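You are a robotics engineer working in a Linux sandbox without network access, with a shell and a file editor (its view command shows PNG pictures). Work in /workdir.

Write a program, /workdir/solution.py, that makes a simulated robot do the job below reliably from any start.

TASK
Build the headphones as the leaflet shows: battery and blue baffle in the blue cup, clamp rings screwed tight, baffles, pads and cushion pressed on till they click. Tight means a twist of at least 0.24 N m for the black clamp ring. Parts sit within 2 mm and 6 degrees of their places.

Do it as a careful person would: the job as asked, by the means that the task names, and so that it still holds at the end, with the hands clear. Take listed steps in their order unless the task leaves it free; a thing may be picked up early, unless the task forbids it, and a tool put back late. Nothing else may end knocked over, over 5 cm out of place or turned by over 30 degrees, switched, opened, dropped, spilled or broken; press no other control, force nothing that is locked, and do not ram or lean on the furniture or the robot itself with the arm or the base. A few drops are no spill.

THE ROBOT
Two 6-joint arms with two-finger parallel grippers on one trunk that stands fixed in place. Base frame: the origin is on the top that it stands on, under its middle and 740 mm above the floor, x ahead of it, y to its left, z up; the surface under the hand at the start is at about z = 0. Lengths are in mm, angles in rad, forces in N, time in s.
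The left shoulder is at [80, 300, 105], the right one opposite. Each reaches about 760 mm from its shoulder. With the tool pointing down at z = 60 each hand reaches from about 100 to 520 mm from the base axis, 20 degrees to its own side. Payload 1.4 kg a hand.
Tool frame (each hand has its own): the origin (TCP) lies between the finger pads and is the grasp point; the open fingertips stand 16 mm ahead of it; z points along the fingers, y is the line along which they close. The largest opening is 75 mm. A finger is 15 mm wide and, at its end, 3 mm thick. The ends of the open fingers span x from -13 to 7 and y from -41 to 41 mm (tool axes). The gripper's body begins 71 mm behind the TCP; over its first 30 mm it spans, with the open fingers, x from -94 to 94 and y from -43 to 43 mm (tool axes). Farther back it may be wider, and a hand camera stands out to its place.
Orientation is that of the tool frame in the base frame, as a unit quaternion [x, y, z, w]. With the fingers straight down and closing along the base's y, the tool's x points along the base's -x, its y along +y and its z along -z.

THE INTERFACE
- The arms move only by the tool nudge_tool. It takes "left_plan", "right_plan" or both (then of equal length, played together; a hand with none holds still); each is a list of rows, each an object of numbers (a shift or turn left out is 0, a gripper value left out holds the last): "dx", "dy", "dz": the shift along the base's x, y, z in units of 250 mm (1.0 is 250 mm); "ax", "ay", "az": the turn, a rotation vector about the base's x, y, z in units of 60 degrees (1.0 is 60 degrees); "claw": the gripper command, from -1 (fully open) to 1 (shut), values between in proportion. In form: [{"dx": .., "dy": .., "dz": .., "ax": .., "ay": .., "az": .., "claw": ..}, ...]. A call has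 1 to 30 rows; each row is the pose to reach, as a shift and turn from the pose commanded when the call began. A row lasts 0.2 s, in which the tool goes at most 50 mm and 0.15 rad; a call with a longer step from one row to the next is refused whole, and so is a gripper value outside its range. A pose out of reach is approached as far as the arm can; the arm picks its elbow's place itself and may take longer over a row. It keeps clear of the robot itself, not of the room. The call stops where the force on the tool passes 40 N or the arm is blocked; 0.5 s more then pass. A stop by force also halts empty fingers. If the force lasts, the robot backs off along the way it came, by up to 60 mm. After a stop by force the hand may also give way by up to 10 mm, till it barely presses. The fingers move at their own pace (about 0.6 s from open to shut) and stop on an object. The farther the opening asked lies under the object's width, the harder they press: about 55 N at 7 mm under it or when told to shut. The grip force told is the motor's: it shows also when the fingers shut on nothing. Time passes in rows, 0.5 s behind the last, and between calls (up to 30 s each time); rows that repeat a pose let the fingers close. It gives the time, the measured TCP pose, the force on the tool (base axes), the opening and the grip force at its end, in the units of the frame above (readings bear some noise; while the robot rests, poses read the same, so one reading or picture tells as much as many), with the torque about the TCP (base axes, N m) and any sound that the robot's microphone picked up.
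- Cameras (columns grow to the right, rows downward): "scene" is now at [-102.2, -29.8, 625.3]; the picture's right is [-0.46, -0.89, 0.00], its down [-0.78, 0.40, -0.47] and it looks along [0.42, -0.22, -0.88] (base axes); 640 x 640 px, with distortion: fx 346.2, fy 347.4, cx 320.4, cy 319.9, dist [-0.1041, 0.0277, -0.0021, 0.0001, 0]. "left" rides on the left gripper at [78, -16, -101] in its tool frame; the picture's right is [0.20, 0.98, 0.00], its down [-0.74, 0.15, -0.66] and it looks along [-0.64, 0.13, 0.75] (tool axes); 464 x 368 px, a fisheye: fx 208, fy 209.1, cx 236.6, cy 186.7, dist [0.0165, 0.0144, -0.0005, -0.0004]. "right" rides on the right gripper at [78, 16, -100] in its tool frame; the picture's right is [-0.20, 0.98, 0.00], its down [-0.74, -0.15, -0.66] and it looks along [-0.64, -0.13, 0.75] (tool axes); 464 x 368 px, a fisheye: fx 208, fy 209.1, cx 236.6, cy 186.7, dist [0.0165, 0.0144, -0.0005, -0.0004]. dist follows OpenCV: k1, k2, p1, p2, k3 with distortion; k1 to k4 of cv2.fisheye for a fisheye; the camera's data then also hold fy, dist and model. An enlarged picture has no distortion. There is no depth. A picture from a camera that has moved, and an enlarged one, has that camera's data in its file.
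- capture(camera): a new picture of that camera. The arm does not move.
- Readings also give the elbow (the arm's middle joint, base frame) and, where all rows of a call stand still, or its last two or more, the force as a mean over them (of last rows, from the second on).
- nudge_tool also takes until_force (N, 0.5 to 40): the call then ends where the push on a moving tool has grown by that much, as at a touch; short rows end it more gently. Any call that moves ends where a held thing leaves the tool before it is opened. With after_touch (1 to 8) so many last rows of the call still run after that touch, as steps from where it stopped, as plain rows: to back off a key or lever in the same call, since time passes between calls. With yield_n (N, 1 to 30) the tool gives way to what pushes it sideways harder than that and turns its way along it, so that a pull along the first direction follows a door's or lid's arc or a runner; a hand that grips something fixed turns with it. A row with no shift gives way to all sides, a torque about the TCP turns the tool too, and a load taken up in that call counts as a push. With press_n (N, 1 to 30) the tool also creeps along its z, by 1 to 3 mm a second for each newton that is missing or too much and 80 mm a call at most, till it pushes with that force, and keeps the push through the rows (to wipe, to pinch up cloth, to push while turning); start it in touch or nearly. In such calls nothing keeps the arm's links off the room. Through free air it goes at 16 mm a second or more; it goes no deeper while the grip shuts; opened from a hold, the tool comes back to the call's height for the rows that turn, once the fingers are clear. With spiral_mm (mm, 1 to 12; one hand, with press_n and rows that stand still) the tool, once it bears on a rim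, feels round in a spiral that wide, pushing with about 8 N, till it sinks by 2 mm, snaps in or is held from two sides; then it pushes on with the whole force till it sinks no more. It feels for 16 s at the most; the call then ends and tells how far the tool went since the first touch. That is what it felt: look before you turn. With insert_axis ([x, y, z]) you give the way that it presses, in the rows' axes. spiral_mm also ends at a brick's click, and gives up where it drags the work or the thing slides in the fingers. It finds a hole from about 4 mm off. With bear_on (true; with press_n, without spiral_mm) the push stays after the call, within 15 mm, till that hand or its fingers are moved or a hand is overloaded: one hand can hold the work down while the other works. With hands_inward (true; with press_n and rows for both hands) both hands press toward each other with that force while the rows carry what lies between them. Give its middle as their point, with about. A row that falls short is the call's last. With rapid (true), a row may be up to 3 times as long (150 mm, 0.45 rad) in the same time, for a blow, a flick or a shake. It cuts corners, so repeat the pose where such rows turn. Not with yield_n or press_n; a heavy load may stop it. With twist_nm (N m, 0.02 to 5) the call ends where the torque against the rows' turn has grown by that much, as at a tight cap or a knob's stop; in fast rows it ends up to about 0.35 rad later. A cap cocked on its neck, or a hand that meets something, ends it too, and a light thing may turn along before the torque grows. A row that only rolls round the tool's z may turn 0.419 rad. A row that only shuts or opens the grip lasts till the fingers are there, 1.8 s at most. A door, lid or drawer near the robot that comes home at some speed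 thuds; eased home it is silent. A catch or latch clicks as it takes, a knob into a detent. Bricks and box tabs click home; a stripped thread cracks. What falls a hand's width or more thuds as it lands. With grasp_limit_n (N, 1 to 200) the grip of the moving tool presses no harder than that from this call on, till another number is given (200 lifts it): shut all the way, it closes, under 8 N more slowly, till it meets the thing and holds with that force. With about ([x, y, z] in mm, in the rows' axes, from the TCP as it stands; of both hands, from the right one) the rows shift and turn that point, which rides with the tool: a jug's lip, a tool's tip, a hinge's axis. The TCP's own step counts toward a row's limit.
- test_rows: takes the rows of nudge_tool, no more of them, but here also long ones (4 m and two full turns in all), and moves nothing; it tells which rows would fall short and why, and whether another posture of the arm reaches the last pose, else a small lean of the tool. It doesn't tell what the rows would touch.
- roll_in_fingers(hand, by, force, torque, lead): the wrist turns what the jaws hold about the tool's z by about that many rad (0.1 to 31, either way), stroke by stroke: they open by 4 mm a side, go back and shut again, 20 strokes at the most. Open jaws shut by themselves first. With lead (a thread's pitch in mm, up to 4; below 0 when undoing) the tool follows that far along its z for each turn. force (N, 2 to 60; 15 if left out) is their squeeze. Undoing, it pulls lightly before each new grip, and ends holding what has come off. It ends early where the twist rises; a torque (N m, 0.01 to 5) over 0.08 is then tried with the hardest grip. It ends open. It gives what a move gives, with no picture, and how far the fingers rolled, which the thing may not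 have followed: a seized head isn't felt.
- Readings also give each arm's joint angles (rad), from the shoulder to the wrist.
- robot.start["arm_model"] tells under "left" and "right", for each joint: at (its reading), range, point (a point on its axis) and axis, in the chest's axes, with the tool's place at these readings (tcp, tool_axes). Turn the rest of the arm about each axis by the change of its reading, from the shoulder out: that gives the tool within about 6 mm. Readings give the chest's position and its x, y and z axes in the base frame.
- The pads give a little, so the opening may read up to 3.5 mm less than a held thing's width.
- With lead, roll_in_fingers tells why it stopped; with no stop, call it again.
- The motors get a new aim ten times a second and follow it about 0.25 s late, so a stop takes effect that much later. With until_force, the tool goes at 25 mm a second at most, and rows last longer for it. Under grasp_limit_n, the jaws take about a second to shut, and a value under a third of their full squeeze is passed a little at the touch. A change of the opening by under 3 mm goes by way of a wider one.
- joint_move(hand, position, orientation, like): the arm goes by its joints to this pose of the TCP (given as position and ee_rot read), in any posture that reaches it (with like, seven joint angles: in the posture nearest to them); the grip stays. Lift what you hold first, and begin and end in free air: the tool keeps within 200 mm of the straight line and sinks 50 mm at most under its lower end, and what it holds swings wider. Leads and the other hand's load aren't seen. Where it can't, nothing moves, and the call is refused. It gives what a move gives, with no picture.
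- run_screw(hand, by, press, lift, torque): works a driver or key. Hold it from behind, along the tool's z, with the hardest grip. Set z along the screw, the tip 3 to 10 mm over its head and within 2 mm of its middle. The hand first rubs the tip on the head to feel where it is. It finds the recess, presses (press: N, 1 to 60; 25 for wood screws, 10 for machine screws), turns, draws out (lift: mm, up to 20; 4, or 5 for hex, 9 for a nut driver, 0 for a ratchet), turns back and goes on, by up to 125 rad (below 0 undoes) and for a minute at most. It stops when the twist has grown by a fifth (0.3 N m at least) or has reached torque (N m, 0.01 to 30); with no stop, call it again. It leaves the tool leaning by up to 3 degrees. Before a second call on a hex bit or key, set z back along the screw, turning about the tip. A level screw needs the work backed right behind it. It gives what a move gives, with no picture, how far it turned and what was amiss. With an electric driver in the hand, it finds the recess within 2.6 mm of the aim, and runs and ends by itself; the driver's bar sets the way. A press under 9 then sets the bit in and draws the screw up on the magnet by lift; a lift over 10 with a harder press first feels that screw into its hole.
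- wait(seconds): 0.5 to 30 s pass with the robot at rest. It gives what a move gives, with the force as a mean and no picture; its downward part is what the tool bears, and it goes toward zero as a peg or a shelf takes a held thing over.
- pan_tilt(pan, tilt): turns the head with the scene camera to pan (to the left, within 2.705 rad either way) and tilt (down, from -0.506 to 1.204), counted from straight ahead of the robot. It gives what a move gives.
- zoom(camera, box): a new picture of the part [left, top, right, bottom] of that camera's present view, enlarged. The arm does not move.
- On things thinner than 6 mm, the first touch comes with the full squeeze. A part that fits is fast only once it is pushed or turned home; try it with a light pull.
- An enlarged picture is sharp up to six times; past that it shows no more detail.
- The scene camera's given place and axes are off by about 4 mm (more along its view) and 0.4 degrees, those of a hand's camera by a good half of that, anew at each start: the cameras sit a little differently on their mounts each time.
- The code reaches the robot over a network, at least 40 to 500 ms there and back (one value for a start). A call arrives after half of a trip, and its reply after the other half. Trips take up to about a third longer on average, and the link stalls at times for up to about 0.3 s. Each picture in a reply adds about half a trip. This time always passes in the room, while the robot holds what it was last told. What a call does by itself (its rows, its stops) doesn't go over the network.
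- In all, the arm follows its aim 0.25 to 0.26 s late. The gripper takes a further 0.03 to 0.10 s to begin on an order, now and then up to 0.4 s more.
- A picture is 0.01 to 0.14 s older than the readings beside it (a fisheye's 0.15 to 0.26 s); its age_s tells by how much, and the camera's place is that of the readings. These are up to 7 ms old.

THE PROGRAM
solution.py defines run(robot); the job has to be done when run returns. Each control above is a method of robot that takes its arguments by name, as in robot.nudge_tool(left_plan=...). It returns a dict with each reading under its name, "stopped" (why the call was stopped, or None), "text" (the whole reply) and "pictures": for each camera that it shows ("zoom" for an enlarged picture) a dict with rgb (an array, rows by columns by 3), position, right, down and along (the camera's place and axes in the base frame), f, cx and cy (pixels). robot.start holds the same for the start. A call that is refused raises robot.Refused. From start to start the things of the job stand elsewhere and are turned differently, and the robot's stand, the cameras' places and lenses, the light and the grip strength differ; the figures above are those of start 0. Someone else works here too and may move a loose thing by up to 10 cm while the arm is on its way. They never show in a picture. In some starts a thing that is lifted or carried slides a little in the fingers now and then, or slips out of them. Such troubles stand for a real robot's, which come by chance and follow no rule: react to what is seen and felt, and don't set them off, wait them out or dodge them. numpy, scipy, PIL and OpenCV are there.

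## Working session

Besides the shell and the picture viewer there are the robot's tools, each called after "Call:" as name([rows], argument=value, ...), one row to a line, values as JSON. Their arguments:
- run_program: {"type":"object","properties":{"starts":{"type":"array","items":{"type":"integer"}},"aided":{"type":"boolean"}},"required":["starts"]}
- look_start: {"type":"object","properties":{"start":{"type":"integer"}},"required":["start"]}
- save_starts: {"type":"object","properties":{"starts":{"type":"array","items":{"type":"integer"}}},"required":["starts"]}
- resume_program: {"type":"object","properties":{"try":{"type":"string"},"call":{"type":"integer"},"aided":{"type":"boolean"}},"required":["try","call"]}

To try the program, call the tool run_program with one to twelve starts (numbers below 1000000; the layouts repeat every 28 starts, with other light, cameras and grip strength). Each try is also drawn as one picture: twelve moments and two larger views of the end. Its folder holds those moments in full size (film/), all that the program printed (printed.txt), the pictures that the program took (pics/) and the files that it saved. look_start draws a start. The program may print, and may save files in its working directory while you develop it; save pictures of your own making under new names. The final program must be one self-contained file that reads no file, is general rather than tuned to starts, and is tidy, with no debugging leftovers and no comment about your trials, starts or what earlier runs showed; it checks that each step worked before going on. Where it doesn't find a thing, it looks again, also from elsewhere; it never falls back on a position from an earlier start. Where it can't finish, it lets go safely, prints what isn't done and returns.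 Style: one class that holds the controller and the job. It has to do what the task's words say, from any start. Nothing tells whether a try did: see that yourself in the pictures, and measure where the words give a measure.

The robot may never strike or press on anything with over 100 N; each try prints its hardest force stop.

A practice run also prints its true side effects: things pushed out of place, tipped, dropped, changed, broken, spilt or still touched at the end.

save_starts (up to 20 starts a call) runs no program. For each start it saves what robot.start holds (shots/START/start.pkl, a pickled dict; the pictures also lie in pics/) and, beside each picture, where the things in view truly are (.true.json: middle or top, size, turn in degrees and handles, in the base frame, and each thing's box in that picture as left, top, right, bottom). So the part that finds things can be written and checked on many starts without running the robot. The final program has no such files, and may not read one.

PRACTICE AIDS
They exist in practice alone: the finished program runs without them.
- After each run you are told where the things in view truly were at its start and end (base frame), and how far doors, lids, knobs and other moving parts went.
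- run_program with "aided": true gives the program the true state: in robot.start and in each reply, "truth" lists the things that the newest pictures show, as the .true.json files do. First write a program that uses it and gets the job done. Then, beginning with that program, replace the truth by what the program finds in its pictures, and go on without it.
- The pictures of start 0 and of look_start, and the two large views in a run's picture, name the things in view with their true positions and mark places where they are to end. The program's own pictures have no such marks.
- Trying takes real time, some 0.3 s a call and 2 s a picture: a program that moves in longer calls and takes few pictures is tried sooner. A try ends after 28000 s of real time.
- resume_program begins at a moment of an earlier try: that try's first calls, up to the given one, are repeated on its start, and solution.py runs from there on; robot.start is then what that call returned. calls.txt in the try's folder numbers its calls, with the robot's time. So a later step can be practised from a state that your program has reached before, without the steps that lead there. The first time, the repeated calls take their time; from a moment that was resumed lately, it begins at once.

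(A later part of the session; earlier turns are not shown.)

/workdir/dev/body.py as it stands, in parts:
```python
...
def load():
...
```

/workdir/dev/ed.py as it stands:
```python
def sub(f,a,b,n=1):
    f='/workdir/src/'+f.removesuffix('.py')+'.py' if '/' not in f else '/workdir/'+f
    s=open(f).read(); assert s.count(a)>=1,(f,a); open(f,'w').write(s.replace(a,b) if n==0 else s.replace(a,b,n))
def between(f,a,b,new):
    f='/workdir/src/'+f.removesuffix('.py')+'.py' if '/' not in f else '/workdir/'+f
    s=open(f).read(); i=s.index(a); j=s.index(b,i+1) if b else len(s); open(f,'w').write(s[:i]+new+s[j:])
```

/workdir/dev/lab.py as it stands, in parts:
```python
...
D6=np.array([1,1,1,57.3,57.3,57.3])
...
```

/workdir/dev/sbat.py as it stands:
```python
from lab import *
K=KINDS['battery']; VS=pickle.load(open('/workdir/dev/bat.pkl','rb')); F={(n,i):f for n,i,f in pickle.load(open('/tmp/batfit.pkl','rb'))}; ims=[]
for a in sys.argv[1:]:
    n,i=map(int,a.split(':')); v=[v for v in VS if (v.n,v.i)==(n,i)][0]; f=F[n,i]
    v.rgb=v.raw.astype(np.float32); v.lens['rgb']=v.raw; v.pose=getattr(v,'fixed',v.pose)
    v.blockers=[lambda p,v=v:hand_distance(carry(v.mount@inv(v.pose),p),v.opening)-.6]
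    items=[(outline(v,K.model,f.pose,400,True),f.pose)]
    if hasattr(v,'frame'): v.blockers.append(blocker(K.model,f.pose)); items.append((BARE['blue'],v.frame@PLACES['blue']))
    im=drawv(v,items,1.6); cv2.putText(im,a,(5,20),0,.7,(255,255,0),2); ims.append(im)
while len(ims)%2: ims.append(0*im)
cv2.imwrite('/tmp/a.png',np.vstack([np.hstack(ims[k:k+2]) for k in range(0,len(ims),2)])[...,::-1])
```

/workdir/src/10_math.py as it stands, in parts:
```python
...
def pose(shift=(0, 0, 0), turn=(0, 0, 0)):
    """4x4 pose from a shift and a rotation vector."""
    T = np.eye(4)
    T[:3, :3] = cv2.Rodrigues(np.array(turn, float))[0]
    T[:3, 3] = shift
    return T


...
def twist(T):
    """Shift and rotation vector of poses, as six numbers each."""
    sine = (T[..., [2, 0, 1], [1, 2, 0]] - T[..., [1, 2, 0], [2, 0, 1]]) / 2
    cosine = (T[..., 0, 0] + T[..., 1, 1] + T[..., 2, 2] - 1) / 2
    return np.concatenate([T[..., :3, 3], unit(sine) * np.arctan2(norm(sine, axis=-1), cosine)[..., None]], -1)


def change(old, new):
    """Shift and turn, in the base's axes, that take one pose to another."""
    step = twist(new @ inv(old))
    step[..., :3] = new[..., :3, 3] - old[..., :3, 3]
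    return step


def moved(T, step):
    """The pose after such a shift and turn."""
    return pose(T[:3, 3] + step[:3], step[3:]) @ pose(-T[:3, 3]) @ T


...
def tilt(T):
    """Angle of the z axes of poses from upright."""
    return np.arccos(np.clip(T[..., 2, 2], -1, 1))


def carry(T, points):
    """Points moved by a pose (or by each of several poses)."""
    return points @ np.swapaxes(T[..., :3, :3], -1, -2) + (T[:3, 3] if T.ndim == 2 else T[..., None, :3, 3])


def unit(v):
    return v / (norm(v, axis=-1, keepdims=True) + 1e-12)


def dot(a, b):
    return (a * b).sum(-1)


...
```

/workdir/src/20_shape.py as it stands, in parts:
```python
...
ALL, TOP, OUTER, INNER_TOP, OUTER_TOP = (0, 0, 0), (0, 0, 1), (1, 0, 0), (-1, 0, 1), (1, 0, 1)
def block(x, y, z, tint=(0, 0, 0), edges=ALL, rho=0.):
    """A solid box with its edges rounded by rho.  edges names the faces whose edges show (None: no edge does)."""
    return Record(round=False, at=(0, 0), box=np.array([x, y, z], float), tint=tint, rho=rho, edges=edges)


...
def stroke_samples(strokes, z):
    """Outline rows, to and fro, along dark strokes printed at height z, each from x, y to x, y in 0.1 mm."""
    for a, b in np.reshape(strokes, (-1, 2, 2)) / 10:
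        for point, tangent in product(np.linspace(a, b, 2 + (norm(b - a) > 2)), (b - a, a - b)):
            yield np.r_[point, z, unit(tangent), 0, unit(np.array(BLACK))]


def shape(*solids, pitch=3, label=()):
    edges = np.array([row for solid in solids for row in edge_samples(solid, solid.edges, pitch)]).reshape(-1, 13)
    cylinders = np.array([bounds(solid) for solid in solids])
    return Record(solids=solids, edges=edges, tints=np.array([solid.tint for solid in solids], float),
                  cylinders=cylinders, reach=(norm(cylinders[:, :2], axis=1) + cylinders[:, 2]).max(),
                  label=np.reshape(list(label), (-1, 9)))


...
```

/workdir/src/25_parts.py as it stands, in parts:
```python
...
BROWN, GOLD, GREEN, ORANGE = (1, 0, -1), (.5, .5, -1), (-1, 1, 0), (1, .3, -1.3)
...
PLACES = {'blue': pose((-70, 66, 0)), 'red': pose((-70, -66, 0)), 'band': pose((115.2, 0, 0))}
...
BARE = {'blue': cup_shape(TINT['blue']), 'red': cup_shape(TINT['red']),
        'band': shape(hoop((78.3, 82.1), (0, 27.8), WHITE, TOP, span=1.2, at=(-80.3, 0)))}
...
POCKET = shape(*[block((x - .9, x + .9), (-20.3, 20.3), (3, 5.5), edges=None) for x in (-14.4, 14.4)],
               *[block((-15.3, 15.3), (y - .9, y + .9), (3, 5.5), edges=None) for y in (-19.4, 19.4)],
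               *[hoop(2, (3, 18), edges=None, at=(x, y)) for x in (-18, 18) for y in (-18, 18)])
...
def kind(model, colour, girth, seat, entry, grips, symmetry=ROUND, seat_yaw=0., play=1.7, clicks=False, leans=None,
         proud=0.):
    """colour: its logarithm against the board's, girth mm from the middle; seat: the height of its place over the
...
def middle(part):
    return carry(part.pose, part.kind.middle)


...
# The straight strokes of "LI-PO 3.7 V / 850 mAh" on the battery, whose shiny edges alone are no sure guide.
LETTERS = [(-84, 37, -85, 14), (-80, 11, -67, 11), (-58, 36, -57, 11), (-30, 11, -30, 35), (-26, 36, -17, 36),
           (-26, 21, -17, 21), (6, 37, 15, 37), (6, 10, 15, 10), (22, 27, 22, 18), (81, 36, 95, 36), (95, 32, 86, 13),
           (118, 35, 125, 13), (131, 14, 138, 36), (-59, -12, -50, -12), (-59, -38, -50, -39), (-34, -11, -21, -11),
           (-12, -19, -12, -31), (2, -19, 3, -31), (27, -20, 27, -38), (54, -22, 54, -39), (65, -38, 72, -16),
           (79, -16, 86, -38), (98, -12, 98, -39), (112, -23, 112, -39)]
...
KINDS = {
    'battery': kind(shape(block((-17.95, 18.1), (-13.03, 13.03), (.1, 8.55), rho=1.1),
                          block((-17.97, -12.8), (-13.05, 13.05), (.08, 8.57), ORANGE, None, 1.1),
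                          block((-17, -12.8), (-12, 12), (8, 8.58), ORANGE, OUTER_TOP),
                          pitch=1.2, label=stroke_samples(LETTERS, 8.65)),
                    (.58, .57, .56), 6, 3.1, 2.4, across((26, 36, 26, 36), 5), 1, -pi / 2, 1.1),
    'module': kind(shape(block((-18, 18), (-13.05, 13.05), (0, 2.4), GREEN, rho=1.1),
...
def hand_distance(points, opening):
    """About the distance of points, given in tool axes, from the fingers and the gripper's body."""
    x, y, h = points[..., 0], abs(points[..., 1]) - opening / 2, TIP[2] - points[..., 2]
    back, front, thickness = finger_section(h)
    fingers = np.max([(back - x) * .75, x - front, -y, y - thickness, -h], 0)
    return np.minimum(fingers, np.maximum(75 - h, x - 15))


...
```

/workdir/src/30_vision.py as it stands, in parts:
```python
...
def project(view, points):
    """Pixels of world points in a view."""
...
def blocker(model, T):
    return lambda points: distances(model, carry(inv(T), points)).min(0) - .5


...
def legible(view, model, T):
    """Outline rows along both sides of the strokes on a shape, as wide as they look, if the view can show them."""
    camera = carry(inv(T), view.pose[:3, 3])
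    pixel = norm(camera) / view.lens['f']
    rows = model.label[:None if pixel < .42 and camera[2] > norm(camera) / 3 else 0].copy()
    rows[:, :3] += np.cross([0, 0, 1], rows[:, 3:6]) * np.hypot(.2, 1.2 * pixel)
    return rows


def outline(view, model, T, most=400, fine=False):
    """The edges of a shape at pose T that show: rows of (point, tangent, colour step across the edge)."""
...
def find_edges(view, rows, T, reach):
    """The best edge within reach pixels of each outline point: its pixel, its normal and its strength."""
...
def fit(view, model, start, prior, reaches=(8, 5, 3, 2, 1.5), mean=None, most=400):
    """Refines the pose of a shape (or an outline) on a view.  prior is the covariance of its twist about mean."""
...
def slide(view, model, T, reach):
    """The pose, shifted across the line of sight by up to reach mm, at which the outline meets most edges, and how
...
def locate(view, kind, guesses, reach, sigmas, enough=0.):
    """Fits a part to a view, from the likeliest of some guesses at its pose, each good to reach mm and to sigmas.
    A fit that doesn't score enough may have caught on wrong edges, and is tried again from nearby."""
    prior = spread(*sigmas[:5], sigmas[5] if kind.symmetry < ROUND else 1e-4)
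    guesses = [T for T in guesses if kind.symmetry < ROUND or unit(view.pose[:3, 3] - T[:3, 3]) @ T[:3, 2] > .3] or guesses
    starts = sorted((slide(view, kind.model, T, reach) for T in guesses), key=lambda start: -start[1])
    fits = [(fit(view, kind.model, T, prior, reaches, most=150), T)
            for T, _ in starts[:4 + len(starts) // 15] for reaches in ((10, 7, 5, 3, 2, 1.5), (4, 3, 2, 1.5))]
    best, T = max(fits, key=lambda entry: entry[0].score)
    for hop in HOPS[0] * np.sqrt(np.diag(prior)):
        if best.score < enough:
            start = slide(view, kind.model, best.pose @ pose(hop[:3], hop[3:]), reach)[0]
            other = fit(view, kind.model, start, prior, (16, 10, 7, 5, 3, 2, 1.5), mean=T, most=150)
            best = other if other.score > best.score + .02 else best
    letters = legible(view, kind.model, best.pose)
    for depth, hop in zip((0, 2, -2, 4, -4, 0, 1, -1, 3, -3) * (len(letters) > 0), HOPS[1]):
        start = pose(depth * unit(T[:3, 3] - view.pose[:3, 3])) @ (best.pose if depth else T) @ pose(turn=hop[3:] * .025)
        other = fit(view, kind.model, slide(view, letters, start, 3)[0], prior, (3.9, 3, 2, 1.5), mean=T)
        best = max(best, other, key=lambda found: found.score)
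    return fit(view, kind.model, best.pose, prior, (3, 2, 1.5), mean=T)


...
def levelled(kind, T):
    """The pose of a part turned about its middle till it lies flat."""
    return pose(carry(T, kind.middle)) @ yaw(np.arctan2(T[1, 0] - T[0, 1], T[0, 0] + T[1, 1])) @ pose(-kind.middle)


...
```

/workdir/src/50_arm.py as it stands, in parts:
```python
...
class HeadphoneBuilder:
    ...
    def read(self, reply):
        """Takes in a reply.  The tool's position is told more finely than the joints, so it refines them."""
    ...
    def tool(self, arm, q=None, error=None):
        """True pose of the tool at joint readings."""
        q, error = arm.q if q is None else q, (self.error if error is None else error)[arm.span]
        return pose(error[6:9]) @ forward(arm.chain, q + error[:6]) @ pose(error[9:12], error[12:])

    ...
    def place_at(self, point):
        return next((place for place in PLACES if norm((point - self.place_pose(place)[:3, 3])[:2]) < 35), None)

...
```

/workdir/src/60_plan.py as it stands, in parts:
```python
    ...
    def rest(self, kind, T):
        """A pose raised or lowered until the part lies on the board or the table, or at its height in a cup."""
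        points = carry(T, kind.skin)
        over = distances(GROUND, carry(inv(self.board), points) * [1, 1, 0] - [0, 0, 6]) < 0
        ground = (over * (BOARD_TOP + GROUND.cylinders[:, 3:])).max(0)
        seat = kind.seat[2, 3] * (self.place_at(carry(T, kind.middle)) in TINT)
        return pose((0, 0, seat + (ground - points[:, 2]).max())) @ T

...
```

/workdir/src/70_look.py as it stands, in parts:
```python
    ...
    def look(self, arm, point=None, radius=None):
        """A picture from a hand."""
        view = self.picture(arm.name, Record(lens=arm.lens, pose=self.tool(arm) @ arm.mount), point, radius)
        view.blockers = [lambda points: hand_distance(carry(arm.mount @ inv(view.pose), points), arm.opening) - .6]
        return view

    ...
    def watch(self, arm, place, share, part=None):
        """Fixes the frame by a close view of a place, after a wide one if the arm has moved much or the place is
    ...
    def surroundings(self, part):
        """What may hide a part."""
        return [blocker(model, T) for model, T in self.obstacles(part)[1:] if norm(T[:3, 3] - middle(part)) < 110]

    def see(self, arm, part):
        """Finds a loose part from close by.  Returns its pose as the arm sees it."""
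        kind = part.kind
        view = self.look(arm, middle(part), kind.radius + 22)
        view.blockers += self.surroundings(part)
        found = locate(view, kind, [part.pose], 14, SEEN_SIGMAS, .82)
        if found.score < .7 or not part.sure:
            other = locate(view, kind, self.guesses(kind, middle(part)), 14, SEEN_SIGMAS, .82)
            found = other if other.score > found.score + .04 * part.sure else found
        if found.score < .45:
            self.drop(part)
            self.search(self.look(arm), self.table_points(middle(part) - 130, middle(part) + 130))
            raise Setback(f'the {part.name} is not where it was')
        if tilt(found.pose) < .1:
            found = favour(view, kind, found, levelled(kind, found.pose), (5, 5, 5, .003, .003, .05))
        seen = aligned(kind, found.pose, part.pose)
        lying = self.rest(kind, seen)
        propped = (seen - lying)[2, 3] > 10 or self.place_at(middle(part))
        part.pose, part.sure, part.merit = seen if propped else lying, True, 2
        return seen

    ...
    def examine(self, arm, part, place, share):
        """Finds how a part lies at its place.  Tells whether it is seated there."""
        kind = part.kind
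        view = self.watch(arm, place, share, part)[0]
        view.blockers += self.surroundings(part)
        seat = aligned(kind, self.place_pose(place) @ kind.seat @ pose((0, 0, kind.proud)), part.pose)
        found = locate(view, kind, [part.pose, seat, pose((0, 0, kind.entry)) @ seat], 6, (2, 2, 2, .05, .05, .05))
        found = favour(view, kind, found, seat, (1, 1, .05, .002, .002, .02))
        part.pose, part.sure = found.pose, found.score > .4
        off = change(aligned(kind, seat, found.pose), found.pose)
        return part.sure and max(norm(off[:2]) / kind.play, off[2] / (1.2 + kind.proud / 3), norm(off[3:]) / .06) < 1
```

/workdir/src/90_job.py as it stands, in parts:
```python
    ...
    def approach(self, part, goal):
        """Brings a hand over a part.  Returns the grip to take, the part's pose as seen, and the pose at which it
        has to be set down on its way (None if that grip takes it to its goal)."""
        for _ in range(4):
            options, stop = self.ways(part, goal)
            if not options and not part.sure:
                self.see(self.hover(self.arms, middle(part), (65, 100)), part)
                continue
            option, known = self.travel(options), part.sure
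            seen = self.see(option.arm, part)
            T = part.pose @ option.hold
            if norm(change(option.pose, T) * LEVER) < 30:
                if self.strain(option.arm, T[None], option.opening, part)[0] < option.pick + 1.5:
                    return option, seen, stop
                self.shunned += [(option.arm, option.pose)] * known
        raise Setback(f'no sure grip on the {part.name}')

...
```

```bash
cd /workdir && grep -n "GAIN" src/*.py; export PYTHONPATH=$PYTHONPATH:dev
cat > /tmp/cal3.py <<'E'
from lab import *
from scipy.optimize import least_squares
K=KINDS['battery']; VS=pickle.load(open('/workdir/dev/bat.pkl','rb')); F={(n,i):f for n,i,f in pickle.load(open('/tmp/batfit.pkl','rb'))}
C=[]
for v in VS:
    f=F[v.n,v.i]
    if f is None or f.score<.8: continue
    v.rgb=cv2.GaussianBlur(v.raw.astype(np.float32),(0,0),.7); v.softened={}; v.lens['rgb']=v.raw; v.T=f.pose; v.z=None
    v.blockers=[lambda p,v=v:hand_distance(carry(v.mount@inv(v.pose),p),v.opening)-.6]
    if v.fn=='watch': v.pose=v.fixed; v.blockers+=[blocker(BARE['blue'],v.frame@PLACES['blue']),blocker(POCKET,v.frame@PLACES['blue'])]; v.z=v.t['centre'][2]-.4*(v.t['centre'][2]==20 and v.opening>60)
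    if v.fn=='see' and v.t['tilt']: continue
    rows=outline(v,K.model,v.T,400,True); U,N,S=find_edges(v,rows,v.T,1.5); ok=S>4; v.rows,v.U,v.N=rows[ok],U[ok],N[ok]; C.append(v)
L=K.model.label[:,:2]; 
from scipy.spatial import cKDTree
S=np.reshape(LETTERS,(-1,2,2))/10
for v in C:
    p=v.rows[:,:3]; v.let=v.rows[:,6]<0; v.let&=v.rows[:,7]<0
    v.stroke=cKDTree(L).query(p[:,:2])[1]//2; v.band=~v.let&(abs(p[:,0]+12.8)<.02)
    v.out=np.cross([0,0,1],v.rows[:,3:6])
n=len(L)//2
# linear bundle: per-point letter offsets along the normal, width, band x, cap half width, cap end, cap top
names=['w','band','half','end','top','zt']; ng=n+len(names); rowsA=[]; N=ng+6*len(C); A=np.zeros((N,N)); B=np.zeros(N); h=np.array([.01]*3+[1e-4]*3)
nrm=np.cross([0,0,1],K.model.label[::2,3:6])
for k,v in enumerate(C):
    p=v.rows[:,:3]; f=lambda T,p:dot(project(v,carry(T,p))-v.U,v.N); r=f(v.T,p)
    G=np.stack([(f(v.T,p+.01*e)-r)/.01 for e in np.eye(3)],1); J=np.zeros((len(p),ng+6)); i=np.arange(len(p))
    J[i[v.let],v.stroke[v.let]]=dot(G,nrm[v.stroke])[v.let]; J[:,n]=dot(G,v.out)*v.let; J[:,n+1]=G[:,0]*v.band; cap=~v.let&~v.band
    J[:,n+2]=G[:,1]*np.sign(p[:,1])*cap*(abs(p[:,1])>11.9); J[:,n+3]=G[:,0]*cap*(p[:,0]<-16.8); J[:,n+4]=G[:,2]*~v.let*(p[:,2]>7.4); J[:,n+5]=G[:,2]*v.let
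    J[:,ng:]=np.stack([(f(moved(v.T,np.eye(6)[j]*h[j]),p)-r)/h[j] for j in range(6)],1)
    w=1/(1+(r/.5)**2)/.3**2; I=np.r_[:ng,ng+6*k:ng+6*k+6]; A[np.ix_(I,I)]+=J.T@(J*w[:,None]); B[I]+=J.T@(w*r); o=ng+6*k
    if v.z is not None: e=carry(v.T,np.array([0,0,4.5]))[2]-v.z; w=1/.5**2/(1+(e/2.5)**2); A[o+2,o+2]+=w; B[o+2]+=w*e
    if v.t['tilt']<=(v.fn=='watch' and v.opening<60):
        e=twist(v.T@inv(levelled(K,v.T)))[3:5]; w=1/(.006 if v.t['tilt']==0 else .015)**2
        for j in (0,1): A[o+3+j,o+3+j]+=w; B[o+3+j]+=w*e[j]
A[:ng,:ng]+=np.eye(ng)/.15**2; A[n+2,n+2]+=1/.03**2; A+=np.eye(N)*1e-3; x=-np.linalg.solve(A,B)
print(dict(zip(names,x[n:ng].round(3)))); P=K.model.label[::2,:2]+nrm[:,:2]*x[:n,None]
out=[]; j=0
for a,b in S:
    c=2+(norm(b-a)>2); t=np.linspace(0,1,c); co=np.polyfit(t,P[j:j+c],1); out.append(np.r_[co[1],co[0]+co[1]].round(2).tolist()); j+=c
print(out); pickle.dump(out,open('/tmp/let.pkl','wb'))
X=x[ng:].reshape(-1,6); dz=[carry(moved(v.T,y),np.array([0,0,4.5]))[2]-v.z for v,y in zip(C,X) if v.z is not None]; print(np.mean(dz),np.std(dz))
E
python3 /tmp/cal3.py
```

```text
src/30_vision.py:128:        GAIN = float(os.environ.get('G', 1)) if reach < 3 else 1
src/30_vision.py:134:            trust = 1 / (1 + (miss / max(width, .4)) ** 2) / max(width, 1) ** 2 * GAIN
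{'w': np.float64(-0.044), 'band': np.float64(-0.037), 'half': np.float64(0.025), 'end': np.float64(-0.101), 'top': np.float64(-0.249), 'zt': np.float64(-0.26)}
[[-8.48, 3.7, -8.5, 1.4], [-8.0, 1.1, -6.7, 1.08], [-5.82, 3.6, -5.79, 1.1], [-3.05, 1.1, -3.04, 3.5], [-2.6, 3.57, -1.7, 3.54], [-2.6, 2.07, -1.7, 2.13], [0.6, 3.6, 1.5, 3.57], [0.6, 1.06, 1.5, 1.09], [2.16, 2.7, 2.11, 1.8], [8.1, 3.58, 9.5, 3.53], [9.48, 3.21, 8.61, 1.3], [11.8, 3.5, 12.54, 1.31], [13.09, 1.4, 13.83, 3.59], [-5.9, -1.27, -5.0, -1.25], [-5.9, -3.78, -4.99, -3.84], [-3.4, -1.24, -2.1, -1.18], [-1.21, -1.9, -1.21, -3.1], [0.19, -1.9, 0.21, -3.11], [2.63, -2.0, 2.64, -3.8], [5.35, -2.2, 5.39, -3.9], [6.49, -3.8, 7.23, -1.61], [7.88, -1.61, 8.62, -3.79], [9.76, -1.2, 9.78, -3.9], [11.23, -2.3, 11.27, -3.9]]
-0.4877815231558663 0.5558549440073293
```

```bash
cd /workdir && export PYTHONPATH=$PYTHONPATH:dev; python3 - <<'E'
from ed import *
import pickle,numpy as np,textwrap
s=open('src/25_parts.py').read(); i=s.index('LETTERS = ['); j=s.index(']',i)+1
L=np.round(np.array(pickle.load(open('/tmp/let.pkl','rb')))*20).astype(int)
txt=textwrap.fill('LETTERS = ['+', '.join('(%d,_%d,_%d,_%d)'%tuple(r) for r in L)+']',118,subsequent_indent=' '*11).replace('_',' ')
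open('src/25_parts.py','w').write(s[:i]+txt+s[j:])
sub('src/20_shape.py','in 0.1 mm.','in 0.05 mm.'); sub('src/20_shape.py','(-1, 2, 2)) / 10','(-1, 2, 2)) / 20')
between('src/25_parts.py',"    'battery': kind(","                    (.58, .57",'''    'battery': kind(shape(block((-18.03, 18.05), (-13.04, 13.04), (.3, 8.55), rho=1.1),
                          block((-18.05, -12.84), (-13.06, 13.06), (.28, 8.57), ORANGE, None, 1.1),
                          block((-17, -12.84), (-12, 12), (8, 8.58), ORANGE, OUTER_TOP),
                          pitch=1.2, label=stroke_samples(LETTERS, 8.65)),
''')
sub('src/30_vision.py','np.hypot(.2, 1.2 * pixel)','np.hypot(.2, pixel)')
E
for g in 2 8; do G=$g python3 dev/tbat.py > /tmp/o$g & done; wait; tail -4 /tmp/o2; cat /tmp/o8
```

```text
see mean [0.6  0.   0.96 0.37] sd [0.9  0.   0.16 0.18]
lift mean [0.5  0.   0.97 0.48] sd [0.49 0.   0.02 0.06]
watch mean [ 0.1  -0.57  0.94  0.25] sd [1.01 1.07 0.03 0.05]
watchopen mean [-0.06 -0.92  0.93  0.3 ] sd [1.09 1.31 0.18 0.05]
114 84 watchopen 0.92 141 [-0.3 -1.2 -1.3 -1.1  1.1 -0.6] tilt 1.6/0 dz truth -1.7
115 81 watch 0.97 148 [ 0.2  1.2 -1.2  0.8  0.9  0.1] tilt 1.0/1 dz truth -1.2
115 83 watch 0.97 146 [ 0.3  1.6 -1.8  1.1  0.9  0.2] tilt 1.3/1 dz truth -1.7
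115 90 watchopen 0.98 157 [ 0.6  1.  -1.5  1.1  0.2 -0.2] tilt 1.1/0 dz truth -1.9
117 71 watch 0.96 144 [-0.3  1.7 -1.7  0.7  0.6  0.2] tilt 0.9/1 dz truth -1.7
117 104 watchopen 0.11 18 [ 5.6 -2.   3.4  0.2  2.   1. ] tilt 2.0/0 dz truth 6.0
117 118 watch 0.97 143 [ 0.2 -3.2 -1.   2.8  1.  -0.4] tilt 3.2/1 dz truth -2.9
117 120 watch 0.94 140 [-0.3 -2.1  1.   8.3  0.5  0.1] tilt 8.0/5 dz truth -2.7
117 122 watch 0.92 136 [-0.4 -2.1  1.   8.2  1.   0.3] tilt 8.1/5 dz truth -3.3
117 125 watch 0.94 140 [ 0.1 -1.3  1.2  4.7  0.2 -0.1] tilt 4.8/2 dz truth -3.2
117 128 watch 0.92 137 [ 0.1 -1.5  1.4  4.5  0.6  0.2] tilt 4.6/2 dz truth -3.2
117 133 watchopen 0.97 155 [-0.2 -2.8 -0.7 -3.8 -0.1  1.6] tilt 3.8/5 dz truth -2.1
117 137 watchopen 0.97 156 [ 0.9 -3.9  0.1 -4.5 -0.5  1.5] tilt 4.5/5 dz truth -1.3
117 141 watchopen 0.98 157 [ 1.  -3.8 -0.2 -4.2 -0.4  1.6] tilt 4.2/5 dz truth -1.6
117 145 watchopen 0.97 155 [ 1.1 -3.8 -0.2 -4.1 -0.6  1.7] tilt 4.2/5 dz truth -1.6
117 149 watchopen 0.97 156 [ 1.  -3.9  0.1 -4.5 -0.7  1.6] tilt 4.5/5 dz truth -1.3
117 153 watchopen 0.96 153 [ 1.1 -3.8 -0.4 -4.1 -0.5  1.6] tilt 4.2/5 dz truth -1.8
121 74 watch 0.96 162 [-1.4  2.5  3.7  3.5  0.5 -0.4] tilt 3.6/4 dz truth -1.2
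121 83 watchopen 0.98 184 [-1.7  3.7  2.1  1.1 -0.3  0.6] tilt 1.1/0 dz truth -1.3
121 111 watchopen 0.96 156 [ 0.6  1.8 -0.   2.6 -0.2 -0.2] tilt 2.6/5 dz truth -1.4
122 80 watchopen 0.94 151 [ 0.1 -1.3 -1.4 -0.6 -0.3  0.2] tilt 0.7/0 dz truth -1.8
128 61 see 0.11 19 [ 21.1  14.4 -10.8   4.2   5.5  -0.3] tilt 6.9/0 
128 104 watchopen 0.96 142 [ 0.  -0.9 -1.1 -0.4  0.4 -0.6] tilt 0.6/0 dz truth -1.5
136 80 watch 0.95 140 [ 0.3 -1.4 -1.4  0.   0.1 -0.2] tilt 0.1/1 dz truth -1.4
136 85 watchopen 0.96 140 [ 0.6 -0.8 -1.3 -0.6  0.   0.2] tilt 0.6/0 dz truth -1.7
138 94 watch 0.95 140 [-0.   1.2  2.   2.5  0.6 -0.3] tilt 2.4/3 dz truth -1.4
138 97 watch 0.96 160 [ 0.   1.   1.8  2.4  0.5 -0.4] tilt 2.2/3 dz truth -1.5
see mean [0.67 0.   0.96 0.37] sd [1.2  0.   0.16 0.17]
lift mean [0.47 0.   0.98 0.5 ] sd [0.4  0.   0.02 0.08]
watch mean [ 0.2  -0.74  0.95  0.26] sd [0.92 0.91 0.03 0.05]
watchopen mean [ 0.15 -0.95  0.93  0.31] sd [1.02 1.58 0.18 0.05]
```

```bash
cd /workdir && export PYTHONPATH=$PYTHONPATH:dev; python3 - <<'E'
from ed import *
import pickle,numpy as np,textwrap
s=open('src/25_parts.py').read(); i=s.index('LETTERS = ['); j=s.index(']',i)+1
L=np.round(np.array(pickle.load(open('/tmp/let.pkl','rb')))*20*.992).astype(int)
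txt=textwrap.fill('LETTERS = ['+', '.join('(%d,_%d,_%d,_%d)'%tuple(r) for r in L)+']',118,subsequent_indent=' '*11).replace('_',' ')
open('src/25_parts.py','w').write(s[:i]+txt+s[j:])
between('src/25_parts.py',"    'battery': kind(","                    (.58, .57",'''    'battery': kind(shape(block((-17.88, 17.95), (-12.96, 12.96), (.3, 8.5), rho=1.1),
                          block((-17.9, -12.74), (-12.98, 12.98), (.28, 8.52), ORANGE, None, 1.1),
                          block((-17, -12.74), (-12, 12), (8, 8.53), ORANGE, OUTER_TOP),
                          pitch=1.2, label=stroke_samples(LETTERS, 8.6)),
''')
sub('src/30_vision.py',"        GAIN = float(os.environ.get('G', 1)) if reach < 3 else 1\n",'')
sub('src/30_vision.py',' * GAIN','')
between('src/30_vision.py',"    letters = legible(view, kind.model, best.pose)","    return fit(view, kind.model, best.pose, prior, (3, 2, 1.5), mean=T)",'''    letters = legible(view, kind.model, best.pose)
    if len(letters):                        # they are sharp, but have to be met closely
        prior, sight = 4 * prior, unit(T[:3, 3] - view.pose[:3, 3])
        for rough, depth in product((T, best.pose), (0, -3, 3)):
            start = slide(view, letters, pose(depth * sight) @ rough, 3)[0]
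            best = max(best, fit(view, kind.model, start, prior, (3.9, 3, 2, 1.5), mean=T), key=lambda found: found.score)
''')
E
python3 dev/tbat.py
```

```text
114 84 watchopen 0.93 132 [-0.5 -0.4  0.2 -0.9  1.2 -0.5] tilt 1.5/0 dz truth -0.2
115 90 watchopen 0.97 155 [ 0.5  0.6 -0.7  1.4  0.3 -0.1] tilt 1.4/0 dz truth -1.1
116 67 watch 0.96 143 [ 0.5 -0.2 -0.3 -0.4 -1.4 -0.5] tilt 1.4/1 dz truth 1.4
116 85 watchopen 0.96 143 [ 0.3  0.6  0.8  1.5 -0.5  0.1] tilt 1.6/0 dz truth 0.4
117 67 lift 0.99 146 [-0.2  0.5 -0.1 -0.   0.5  0.4] tilt 1.4/0 [ 0.2  0.4  1.4 -0.7  0.2  0.2]
117 104 watchopen 0.01 2 [-0.3 -2.  -0.9 -0.7  0.1  0.9] tilt 0.7/0 dz truth 1.7
117 108 see 1.00 160 [-5.4 -5.1 12.   0.9 -0.9 -0.1] tilt 1.3/0 
117 110 see 1.00 160 [-2.1 -1.4  3.4  0.8 -1.2  0.3] tilt 1.4/0 
117 114 lift 0.98 140 [-4.2 -3.   1.7  1.3 -1.1 -0.3] tilt 1.4/0 [-2.2 -1.6  3.6  0.7 -1.4  0.2]
117 118 watch 0.97 144 [ 0.3 -3.3 -0.6  3.3  0.8 -0.5] tilt 3.6/1 dz truth -2.6
117 120 watch 0.49 65 [-0.4 -1.5  1.1  4.9  1.1  0.7] tilt 4.8/5 dz truth -2.5
117 122 watch 0.90 133 [-0.3 -2.1  1.1  8.7  0.8  0.1] tilt 8.6/5 dz truth -3.1
117 125 watch 0.94 140 [ 0.1 -1.3  1.4  5.3  0.3 -0. ] tilt 5.4/2 dz truth -3.0
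117 128 watch 0.93 138 [ 0.1 -1.4  1.4  5.1  0.7  0.2] tilt 5.2/2 dz truth -3.1
117 133 watchopen 0.97 155 [-0.2 -2.9 -0.2 -3.4 -0.1  1.6] tilt 3.4/5 dz truth -1.6
117 137 watchopen 0.97 156 [ 0.6 -4.   0.9 -3.6 -0.1  1.7] tilt 3.6/5 dz truth -0.6
118 73 watch 0.96 141 [-0.1 -0.2  0.6 -0.9 -0.1 -1.1] tilt 0.7/1 dz truth 1.7
121 111 watchopen 0.96 156 [-0.   2.   1.6  2.6 -0.3 -0.3] tilt 2.6/5 dz truth 0.2
128 61 see 0.07 10 [21.5 20.1 -5.8  3.  -6.6 -0.4] tilt 7.3/0 
see mean [0.72 0.   0.96 0.28] sd [1.28 0.   0.17 0.16]
lift mean [0.54 0.   0.98 0.31] sd [0.43 0.   0.01 0.05]
watch mean [0.13 0.11 0.94 0.19] sd [0.99 1.1  0.07 0.03]
watchopen mean [-0.01  0.    0.92  0.27] sd [1.1  0.65 0.2  0.04]
```

```bash
cd /workdir && export PYTHONPATH=$PYTHONPATH:dev; python3 - <<'E'
from lab import *
VS=pickle.load(open('/workdir/dev/bat.pkl','rb')); F={(n,i):f for n,i,f in pickle.load(open('/tmp/batfit.pkl','rb'))}
for v in VS:
    if v.n in(117,115,118) and F[v.n,v.i] is not None:
        P=getattr(v,'fixed',v.pose); tool=P@inv(v.mount); H=inv(tool)@F[v.n,v.i].pose
        print(v.n,v.i,v.fn,v.cam,'H',H[:3,3].round(1),np.degrees(tilt(H@pose(turn=(pi,0,0)))).round(1),'tool',tool[:3,3].round(1),np.degrees(tilt(tool@pose(turn=(pi,0,0)))).round(1),carry(F[v.n,v.i].pose,np.array([0,0,4.5])).round(1),v.t['centre'],v.t['tilt'],(change(v.pose,P)*D6).round(1))
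E
V=xxx dev/st 037_start117 'battery' 50 160
```

```text
115 71 see right H [-2.8  1.  60.4] 2.6 tool [223.8  10.8  75.1] 2.1 [224.6  12.7  19.1] [228.0, 15.0, 17.0] 0 [ 0.  0.  0. -0.  0. -0.]
115 73 see right H [ 0.5 -0.8 34. ] 1.0 tool [224.8  12.4  48.3] 0.2 [225.8  11.9  18.7] [228.0, 15.0, 17.0] 0 [ 0.  0.  0. -0.  0.  0.]
115 77 lift right H [-0.8 -0.  20.7] 1.2 tool [225.8  10.6  54.4] 0.6 [225.8  11.1  38.2] [228.0, 15.0, 35.0] 0 [ 0.  0.  0. -0.  0.  0.]
115 81 watch right H [-1.1 -0.1 21.1] 1.9 tool [284.1 -75.5  50.2] 1.3 [284.  -74.8  33.5] [287.0, -70.0, 34.0] 1 [ 0.  0.  0.  0. -0. -0.]
115 83 watch right H [-1.4 -0.1 21.5] 2.1 tool [284.7 -74.9  44.2] 1.5 [284.6 -74.1  27.3] [288.0, -70.0, 28.0] 1 [ 0.  0.  0.  0. -0. -0.]
115 85 watch right H [-0.9 -0.  20.9] 1.6 tool [284.9 -74.5  36.2] 1.2 [284.7 -73.9  19.8] [288.0, -69.0, 20.0] 1 [ 0.  0.  0. -0. -0.  0.]
115 90 watch right H [-1.5 -0.4 59.1] 2.3 tool [285.5 -74.1  73.5] 1.2 [285.1 -73.6  18.9] [288.0, -69.0, 20.0] 0 [0. 0. 0. 0. 0. 0.]
117 61 see left H [-0.7  1.1 61. ] 0.7 tool [170.8 364.6  74. ] 1.0 [170.4 365.9  17.5] [178.0, 365.0, 17.0] 0 [ 0.  0.  0. -0. -0.  0.]
117 63 see left H [-1.3 -0.2 32.6] 1.3 tool [170.1 365.   45. ] 0.5 [170.  366.   16.9] [178.0, 365.0, 17.0] 0 [ 0.  0.  0. -0. -0. -0.]
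117 67 lift left H [-0.1  0.2 19.8] 1.1 tool [170.4 366.4  55. ] 2.3 [170.3 367.2  39.7] [179.0, 366.0, 39.0] 0 [0. 0. 0. 0. 0. 0.]
117 71 watch left H [-0.4  0.1 20.1] 0.7 tool [226.6 278.8  47.1] 0.8 [226.5 279.4  31.5] [235.0, 280.0, 32.0] 1 [ 0.  0.  0. -0. -0.  0.]
117 73 watch left H [-0.3  0.1 20.1] 0.6 tool [227.7 279.6  40.6] 1.2 [227.4 280.2  25. ] [236.0, 281.0, 25.0] 1 [ 0.  0.  0.  0. -0.  0.]
117 75 watch left H [-0.1  0.  19.9] 0.7 tool [229.5 279.9  35.3] 0.8 [229.5 280.3  19.8] [238.0, 281.0, 20.0] 1 [ 0.  0.  0. -0. -0. -0.]
117 78 watch left H [ 0.   0.  19.7] 0.8 tool [228.5 281.5  37.8] 3.2 [228.9 282.3  22.6] [237.0, 283.0, 22.0] 2 [ 0.  0.  0. -0. -0.  0.]
117 81 watch left H [ 0.4 -0.  19.2] 1.3 tool [228.8 279.9  35.3] 2.6 [229.4 280.   20.5] [238.0, 281.0, 20.0] 1 [0. 0. 0. 0. 0. 0.]
117 84 watch left H [ 0.3 -0.1 19.4] 1.1 tool [228.3 280.1  35.2] 2.4 [228.8 280.3  20.3] [237.0, 281.0, 20.0] 1 [ 0.  0.  0.  0.  0. -0.]
117 87 watch left H [ 0.4 -0.1 19.2] 1.1 tool [225.8 280.3  38.1] 2.2 [226.3 280.4  23.4] [234.0, 281.0, 23.0] 1 [ 0.  0.  0.  0. -0.  0.]
117 104 watch left H [  2.9  -1.7 104.3] 0.9 tool [229.2 280.4 118.5] 0.3 [227.7 277.9  18.7] [330.0, 473.0, 17.0] 0 [ 0.  0.  0. -0.  0.  0.]
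117 108 see left H [-0.8  1.5 62.5] 1.7 tool [319.5 474.3  76.8] 0.4 [319.3 475.5  18.8] [330.0, 473.0, 17.0] 0 [ 0.  0.  0.  0. -0. -0.]
117 110 see left H [ 6.3 -1.6 20.9] 1.7 tool [324.3 480.7  34.5] 0.3 [319.4 476.   18.1] [330.0, 473.0, 17.0] 0 [ 0.  0.  0. -0.  0. -0.]
117 114 lift left H [ 2.8  0.2 16.8] 1.4 tool [322.5 476.4  51.1] 0.1 [319.9 475.1  38.8] [329.0, 474.0, 37.0] 0 [ 0.  0.  0. -0. -0. -0.]
117 118 watch left H [ 1.   0.5 19.1] 3.1 tool [228.2 277.6  46. ] 0.9 [227.5 276.4  31.4] [236.0, 275.0, 34.0] 1 [0. 0. 0. 0. 0. 0.]
117 120 watch left H [ 0.1  0.6 19.7] 1.0 tool [227.9 276.3  44.6] 5.3 [227.4 277.6  29.5] [236.0, 274.0, 32.0] 5 [ 0.  0.  0. -0.  0. -0.]
117 122 watch left H [ 0.6  0.6 19.6] 3.3 tool [227.5 276.   36. ] 5.3 [226.8 276.5  20.9] [236.0, 274.0, 24.0] 5 [ 0.  0.  0. -0.  0.  0.]
117 125 watch left H [ 0.6  0.5 19.6] 3.5 tool [229.1 280.7  35.1] 2.0 [228.5 280.3  20. ] [237.0, 278.0, 23.0] 2 [ 0.  0.  0.  0. -0.  0.]
117 128 watch left H [ 0.6  0.6 19.6] 3.4 tool [228.8 278.4  35. ] 1.9 [228.2 277.9  19.9] [237.0, 276.0, 23.0] 2 [ 0.  0.  0. -0.  0.  0.]
117 133 watch left H [ 3.5  1.6 60. ] 5.3 tool [229.2 278.5  75.1] 1.9 [227.7 277.2  19.4] [236.0, 277.0, 21.0] 5 [ 0.  0.  0.  0. -0. -0.]
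117 137 watch left H [  2.4  -4.7 100.9] 3.7 tool [229.4 280.9 116.8] 0.4 [228.2 275.9  20.4] [236.0, 277.0, 21.0] 5 [ 0.  0.  0. -0.  0.  0.]
117 141 watch left H [  1.2  -3.7 101.8] 4.0 tool [227.9 279.2 118.2] 0.1 [228.  275.6  20.8] [236.0, 277.0, 21.0] 5 [ 0.  0.  0. -0.  0.  0.]
117 145 watch left H [  0.9  -3.2 101.7] 3.9 tool [227.6 278.9 118.1] 0.2 [228.1 275.6  20.9] [236.0, 277.0, 21.0] 5 [ 0.  0.  0.  0. -0.  0.]
117 149 watch left H [  1.3  -4.7 101.2] 4.1 tool [227.9 280.  117.4] 0.3 [228.2 275.8  20.8] [236.0, 277.0, 21.0] 5 [ 0.  0.  0. -0. -0.  0.]
117 153 watch left H [  2.1  -4.2 101.4] 4.2 tool [228.6 280.  117.8] 0.1 [228.2 275.8  20.9] [236.0, 277.0, 21.0] 5 [ 0.  0.  0.  0. -0.  0.]
117 157 watch left H [  2.5  -4.3 101.5] 4.5 tool [228.7 280.2 118.2] 0.1 [228.1 275.8  21.2] [236.0, 277.0, 21.0] 5 [ 0.  0.  0. -0.  0. -0.]
118 59 see left H [ 0.7 -0.4 60.7] 1.4 tool [231.7 164.4  73.4] 1.5 [232.6 163.8  17.2] [228.0, 165.0, 17.0] 0 [ 0.  0.  0. -0.  0. -0.]
118 61 see left H [-0.4 -0.6 32.1] 0.3 tool [232.8 164.2  44.8] 0.1 [233.2 163.6  17.1] [228.0, 165.0, 17.0] 0 [ 0.  0.  0.  0.  0. -0.]
118 67 lift left H [ 2.3  0.1 20.9] 0.2 tool [234.4 162.5  54.7] 0.3 [232.1 162.4  38.3] [228.0, 164.0, 38.0] 0 [ 0.  0.  0.  0. -0. -0.]
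118 71 watch left H [ 2.3  0.2 20.9] 0.9 tool [293.1  82.8  51.1] 1.7 [290.8  82.4  34.8] [287.0, 83.0, 34.0] 1 [ 0.  0.  0.  0. -0.  0.]
118 73 watch left H [ 2.2  0.2 21.1] 0.8 tool [293.5  80.9  44.3] 1.5 [291.2  80.6  27.7] [287.0, 81.0, 26.0] 1 [ 0.  0.  0. -0. -0.  0.]
118 75 watch left H [ 2.3  0.2 20.9] 0.6 tool [294.6  80.9  37.2] 1.5 [292.4  80.6  20.8] [288.0, 81.0, 20.0] 1 [ 0.  0.  0.  0. -0. -0.]
118 80 watch left H [ 1.5  1.3 58.1] 2.0 tool [294.1  81.1  74.3] 1.6 [292.7  80.9  20.7] [288.0, 82.0, 20.0] 0 [ 0.  0.  0. -0. -0.  0.]
[57 91] STEP assemble battery blue cpu 34
[61 95] see battery left 0.80 [-0.7 0.5 0.6 -0.7 0.6 1.5] tilt 0 dz 0.9
[61 95] option left cost 3.0 pick 1.7 pitch 0.00 at [170 366 17.] stop None
[63 98] see battery left 0.68 [-0.6 0.6 -0.4 1.7 0 0 ] tilt 2 dz -0.9
[67 103] held 0.70 [0.1 -0.4 -1.6 0.2 0.7 0.1] 25.0
[70 105] fix W blue True 0.79 313 [-1.2 0.1 -0.3] 0.2 F [0.4 -0 0.6]
[71 105] fix c blue True 0.81 195 [0 -0.3 -0.8] 0.1 F [0.4 -0 0.6]
[71 105] off 0.76 [-2.9 -1.2 12.4 -0.1 0.1 -0.1]
[73 107] fix c blue True 0.83 193 [-0.1 -0.8 -0.4] 0.1 F [0.4 -0 0.6]
[73 107] off 0.76 [-2.1 -0.3 5.8 0 0.9 -0.2]
[75 114] fix c blue True 0.81 184 [-0.3 -0.3 -0.3] 0.1 F [0.5 0.1 0.5]
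[75 114] SLID [0.4 -0.8 -0.8 -1.3 1.6 -1 ]
[75 114] off 0.74 [0.6 -0.8 1.3 -1.8 1.4 1.2]
[78 123] fix c blue True 0.82 194 [-0 0.2 -0.5] 0.1 F [0.5 -0 0.6]
[78 123] SLID [0.4 -0.1 -0.4 -0.1 -0.5 -0 ]
[78 123] off 0.74 [0.2 1.2 4.2 0.7 -0.1 0.2]
[81 131] fix c blue True 0.82 184 [0.3 -0.5 -0.4] 0.1 F [0.3 0.3 0.5]
[81 131] off 0.73 [0.8 -1 1.7 -0.1 -0.2 0.2]
[84 140] fix c blue True 0.82 184 [0.8 0.3 0.1] 0.1 F [-0.1 0.2 0.7]
[84 140] off 0.82 [0.8 -0.7 1.7 -0.4 -0.1 -0 ]
[87 148] fix c blue True 0.80 187 [0.8 -0.1 -0 ] 0.1 F [-0.6 0.4 0.8]
[87 148] off 0.72 [-1.2 -0.5 4.6 -0.5 0 -0.4]
[88 149] SETBACK the battery does not go into its place []
[93 156] SLID [-0.7 1.2 1.1 -0.2 -0.8 0 ]
[103 169] fix W blue True 0.79 448 [0.3 0.5 0.6] 0.2 F [-0.6 0.4 1 ]
[104 169] fix c blue True 0.92 312 [0.4 -0.2 -1 ] 0.1 F [-0.7 0.4 1 ]
[108 174] see battery left 0.87 [5.6 6.5 -13.1 0.5 -0.2 -0.3] tilt 0 dz -9.7
[108 174] option left cost 1.3 pick 0.0 pitch 0.00 at [325 481 17.] stop None
[110 177] see battery left 0.70 [-3.1 -3.2 -1.8 -0 -0 -0.7] tilt 0 dz -1.8
[114 182] held 0.45 [-2.4 0.2 -1.9 0.7 -0 -0.5] 24.7
[117 186] fix W blue True 0.81 318 [-0.3 0.1 0.1] 0.1 F [-0.6 0.4 1 ]
[118 186] fix c blue True 0.82 193 [0.7 -0.1 -1.2] 0.1 F [-0.6 0.4 1 ]
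[118 186] SLID [0.9 -0.5 2.5 -0.4 5.3 0.5]
[118 186] off 0.26 [-0.3 -0.6 10 -5.1 0.5 -0.6]
[120 189] fix c blue True 0.86 188 [0.2 -0.4 -0 ] 0.1 F [-0.7 0.5 1 ]
[120 189] off 0.59 [-0.3 -0.3 8.8 -0.2 -0.2 -0.2]
[122 196] fix c blue True 0.89 179 [-0.3 -0.7 -0.2] 0.1 F [-0.6 0.8 0.9]
[122 196] SLID [0.6 0.5 0.2 -0.3 -3.7 -0.1]
[122 196] off 0.43 [-1.5 -1.7 -0.1 3.5 0.6 0.2]
[125 205] fix c blue True 0.82 187 [0.2 0.4 -0.2] 0.1 F [-0.7 0.7 1 ]
[125 205] off 0.85 [0.3 2 -1 0.1 0.4 -0.1]
[128 213] fix c blue True 0.81 176 [0.1 0.5 -0.1] 0.1 F [-0.7 0.4 1 ]
[128 213] off 0.93 [0.1 0 -1.1 0 0.2 -0.2]
[133 219] fix c blue True 0.90 282 [0.2 -0.4 -0.4] 0.0 F [-0.8 0.5 1 ]
[133 219] EXAMINE battery False 0.32 [-0.2 -1.6 -2.6 -2.3 -0 1.6] [([236, 277, 21], 5)]
[136 224] fix W blue True 0.78 437 [0.3 0.9 0.5] 0.2 F [-1 0.1 0.9]
[137 224] fix c blue True 0.92 317 [0.4 -0.2 -0.8] 0.1 F [-1.1 0.1 0.9]
[137 224] EXAMINE battery False 0.47 [2 -2.9 -3 -4.2 -0.4 1.7] [([236, 277, 21], 5)]
[137 224] SETBACK no way for the arm to get there ['approach', 'approach']
[140 228] fix W blue True 0.80 453 [0.1 0.8 0.5] 0.1 F [-1.1 -0.1 0.9]
```

```bash
cd /workdir && export PYTHONPATH=$PYTHONPATH:dev; python3 - <<'E'
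from ed import *
sub('src/90_job.py','''                self.shunned += [(option.arm, option.pose)] * known
''','''                if known:
                    self.shunned.append((option.arm, option.pose))
''')
sub('src/70_look.py','''        propped = (seen - lying)[2, 3] > 10 or self.place_at(middle(part))
''','''        propped = (seen - lying)[2, 3] > (0 if self.place_at(middle(part)) else 10)
''')
sub('src/70_look.py','''        view = self.watch(arm, place, share, part)[0]
        view.blockers += self.surroundings(part)
''','''        view = self.watch(arm, place, share, part)[0]
        if len(kind.model.label):
            view = self.look(arm, middle(part), kind.radius + 12)
        view.blockers += self.surroundings(part)
''')
sub('src/70_look.py','''        part.pose, part.sure = found.pose, found.score > .4
''','''        part.pose, part.sure = max(found.pose, self.rest(kind, found.pose), key=lambda T: T[2, 3]), found.score > .4
''')
E
grep -n "\] \* \|) \* " src/*.py | grep -v "np\.\|LEVER" | head -30; V=xxx dev/st 037_start125 'felt blue' 60 170 | grep -v " fix "; cat dev/vm.py; python3 dev/vm.py 037_start125 225,230,234,238 2 700
```

```text
src/25_parts.py:72:    return T @ yaw(angle if kind.symmetry == ROUND else round(angle / step) * step)
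src/25_parts.py:167:    T[..., :3, 3] += distance * unit([0, 0, 1] - T[..., :3, 1] * T[..., 2:3, 1])
src/25_parts.py:198:        corners = (TIP_OUTLINE + [0, opening / 2, 0]) * [1, side, 1]
src/30_vision.py:77:    gaps = distances(model, rays + sight[:, None, None] * RAY[:, None])
src/30_vision.py:105:    colours = sample(view.rgb, pixels[:, None] + offsets[:, None] * normal[:, None])
src/30_vision.py:113:    return pixels + offset[:, None] * normal, normal, peaks[best]
src/50_arm.py:6:ARM_SIGMAS = [.015] * 3 + [.065] * 3 + [7, 7, 4] + [.7] * 3 + [.003] * 3
src/50_arm.py:94:        steps /= [250] * 3 + [pi / 3] * 3
src/50_arm.py:169:            if norm((carry(self.tool(arm), TIP) - carry(T, TIP)) * [1, 1, .6]) > tolerance:
src/60_plan.py:79:                     (.2 - gap) * 3]
src/60_plan.py:98:                                 pitches=pitches[ok])] * ok.any().item()
src/60_plan.py:118:        over = distances(GROUND, carry(inv(self.board), points) * [1, 1, 0] - [0, 0, 6]) < 0
src/60_plan.py:120:        seat = kind.seat[2, 3] * (self.place_at(carry(T, kind.middle)) in TINT)
src/70_look.py:25:        x, y, z = point - self.robot.start['pictures']['scene']['position'] * [1, 0, 1]
src/70_look.py:46:        self.doubt[local, local] += spread(*ARM_SIGMAS[9:]) * (1 - (1 - share) ** 2)
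src/90_job.py:13:        return max(parts, key=lambda part: (self.place_at(middle(part)) == place, middle(part)[1] * PLACES[place][1, 3]))
src/90_job.py:82:            self.glide(arm, pose(unit(ahead) * -14) @ self.tool(arm), 4)
src/90_job.py:94:            self.follow(arm, self.trace(arm, [T] * 3), push=5)
src/90_job.py:113:                self.follow(arm, self.trace(arm, [T] * 3), push=force)
src/90_job.py:209:                path = self.trace(arm, [moved(poses[0], change(poses[0], poses[1]) * .4 * k) for k in range(1, 21)])
[203 403] STEP assemble felt blue cpu 85
[209 414] see felt left 0.98 [-4.8 0.7 -0.5 0.2 0.1 -0 ] tilt 0 dz -0.5
[209 414] option left cost 0.3 pick 0.1 pitch 0.00 at [423 454 16.] stop None
[211 416] see felt left 0.95 [-0.3 1.6 0.1 0 -0 0 ] tilt 0 dz 0.1
[216 423] held 0.90 [0.3 -0.1 -0.4 -0.5 -0.1 0 ] 41.9
[220 428] SLID [0.2 -0.1 -0.5 0.5 -0.4 0 ]
[220 428] off 0.74 [-0.8 -0.4 19.1 -0.8 -0.3 -0 ]
[222 430] off 0.76 [-1.6 0.6 10.1 0.1 0.5 -0 ]
[225 441] SLID [-1.6 0.6 0.2 0.2 6.3 -0 ]
[225 441] off 0.58 [-0 0.7 0 -0.1 6.5 0 ]
[230 448] EXAMINE felt False 0.67 [-0.1 0.5 -1 -1.1 5.6 0 ] [([286, 131, 28], 0)]
[234 452] EXAMINE felt False 0.68 [-1.3 -0.1 0.8 3.9 6.4 0 ] [([286, 131, 28], 0)]
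[238 457] see felt left 0.70 [2.5 1.3 -1.4 -3.2 0.3 0.4] tilt 7 dz -3.1
[238 457] ~~~~~~~~~~~~~^^
 File "solution.py", line 1690, in do_steps
 self.attempt(self.assemble, name, place)
 ~~~~~~~~~~~~^^^^^^^^^^^^^^^^^^^^^^^^^^^^
 File "solution.py", line 1784, in attempt
 return super().attempt(act,*a)
 ~~~~~~~~~~~~~~~^^^^^^^^
 File "solution.py", line 1661, in attempt
 return action(*arguments)
 File "solution.py", line 1779, in act
 try: return action(*a)
 ~~~~~~^^^^
 File "solution.py", line 1560, in assemble
 option, seen, stop = self.approach(part, self.place_pose(place) @ kind.seat)
 ~~~~~~~~~~~~~^^^^^^^^^^^^^^^^^^^^^^^^^^^^^^^^^^^^^^^^^^
 File "solution.py", line 1802, in approach
 o,seen,stop=r=super().approach(part,goal); s.p(' option',o.arm.name,'cost %.1f pick %.1f pitch %.2f'%(o.cost,o.pick,tilt(o.hold@pose(turn=(pi,0,0)))),'at',middle(part).r
 ~~~~~~~~~~~~~~~~^^^^^^^^^^^
 File "solution.py", line 1431, in approach
 self.shunned += [(option.arm, option.pose)] * known
 ~~~~~~~~~~~~~~~~~~~~~~~~~~~~^~~~~~~
TypeError: can't multiply sequence by non-int of type 'numpy.bool'

[238 457] END cpu 89 [('felt', 'blue')]
import sys,glob,cv2; sys.path.insert(0,'/workdir/dev')
from mont import mont
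d=sys.argv[1]; pats=sys.argv[2].split(','); cols=int(sys.argv[3]) if len(sys.argv)>3 else 4; size=int(sys.argv[4]) if len(sys.argv)>4 else 380
fs=[f for p in pats for f in sorted(glob.glob('/workdir/runs/%s/v%s*.jpg'%(d,p)))]
mont([cv2.imread(f) for f in fs],cols,'/tmp/a.png',size=size,labels=[f.split('/')[-1][:-4] for f in fs],bgr=True)
```

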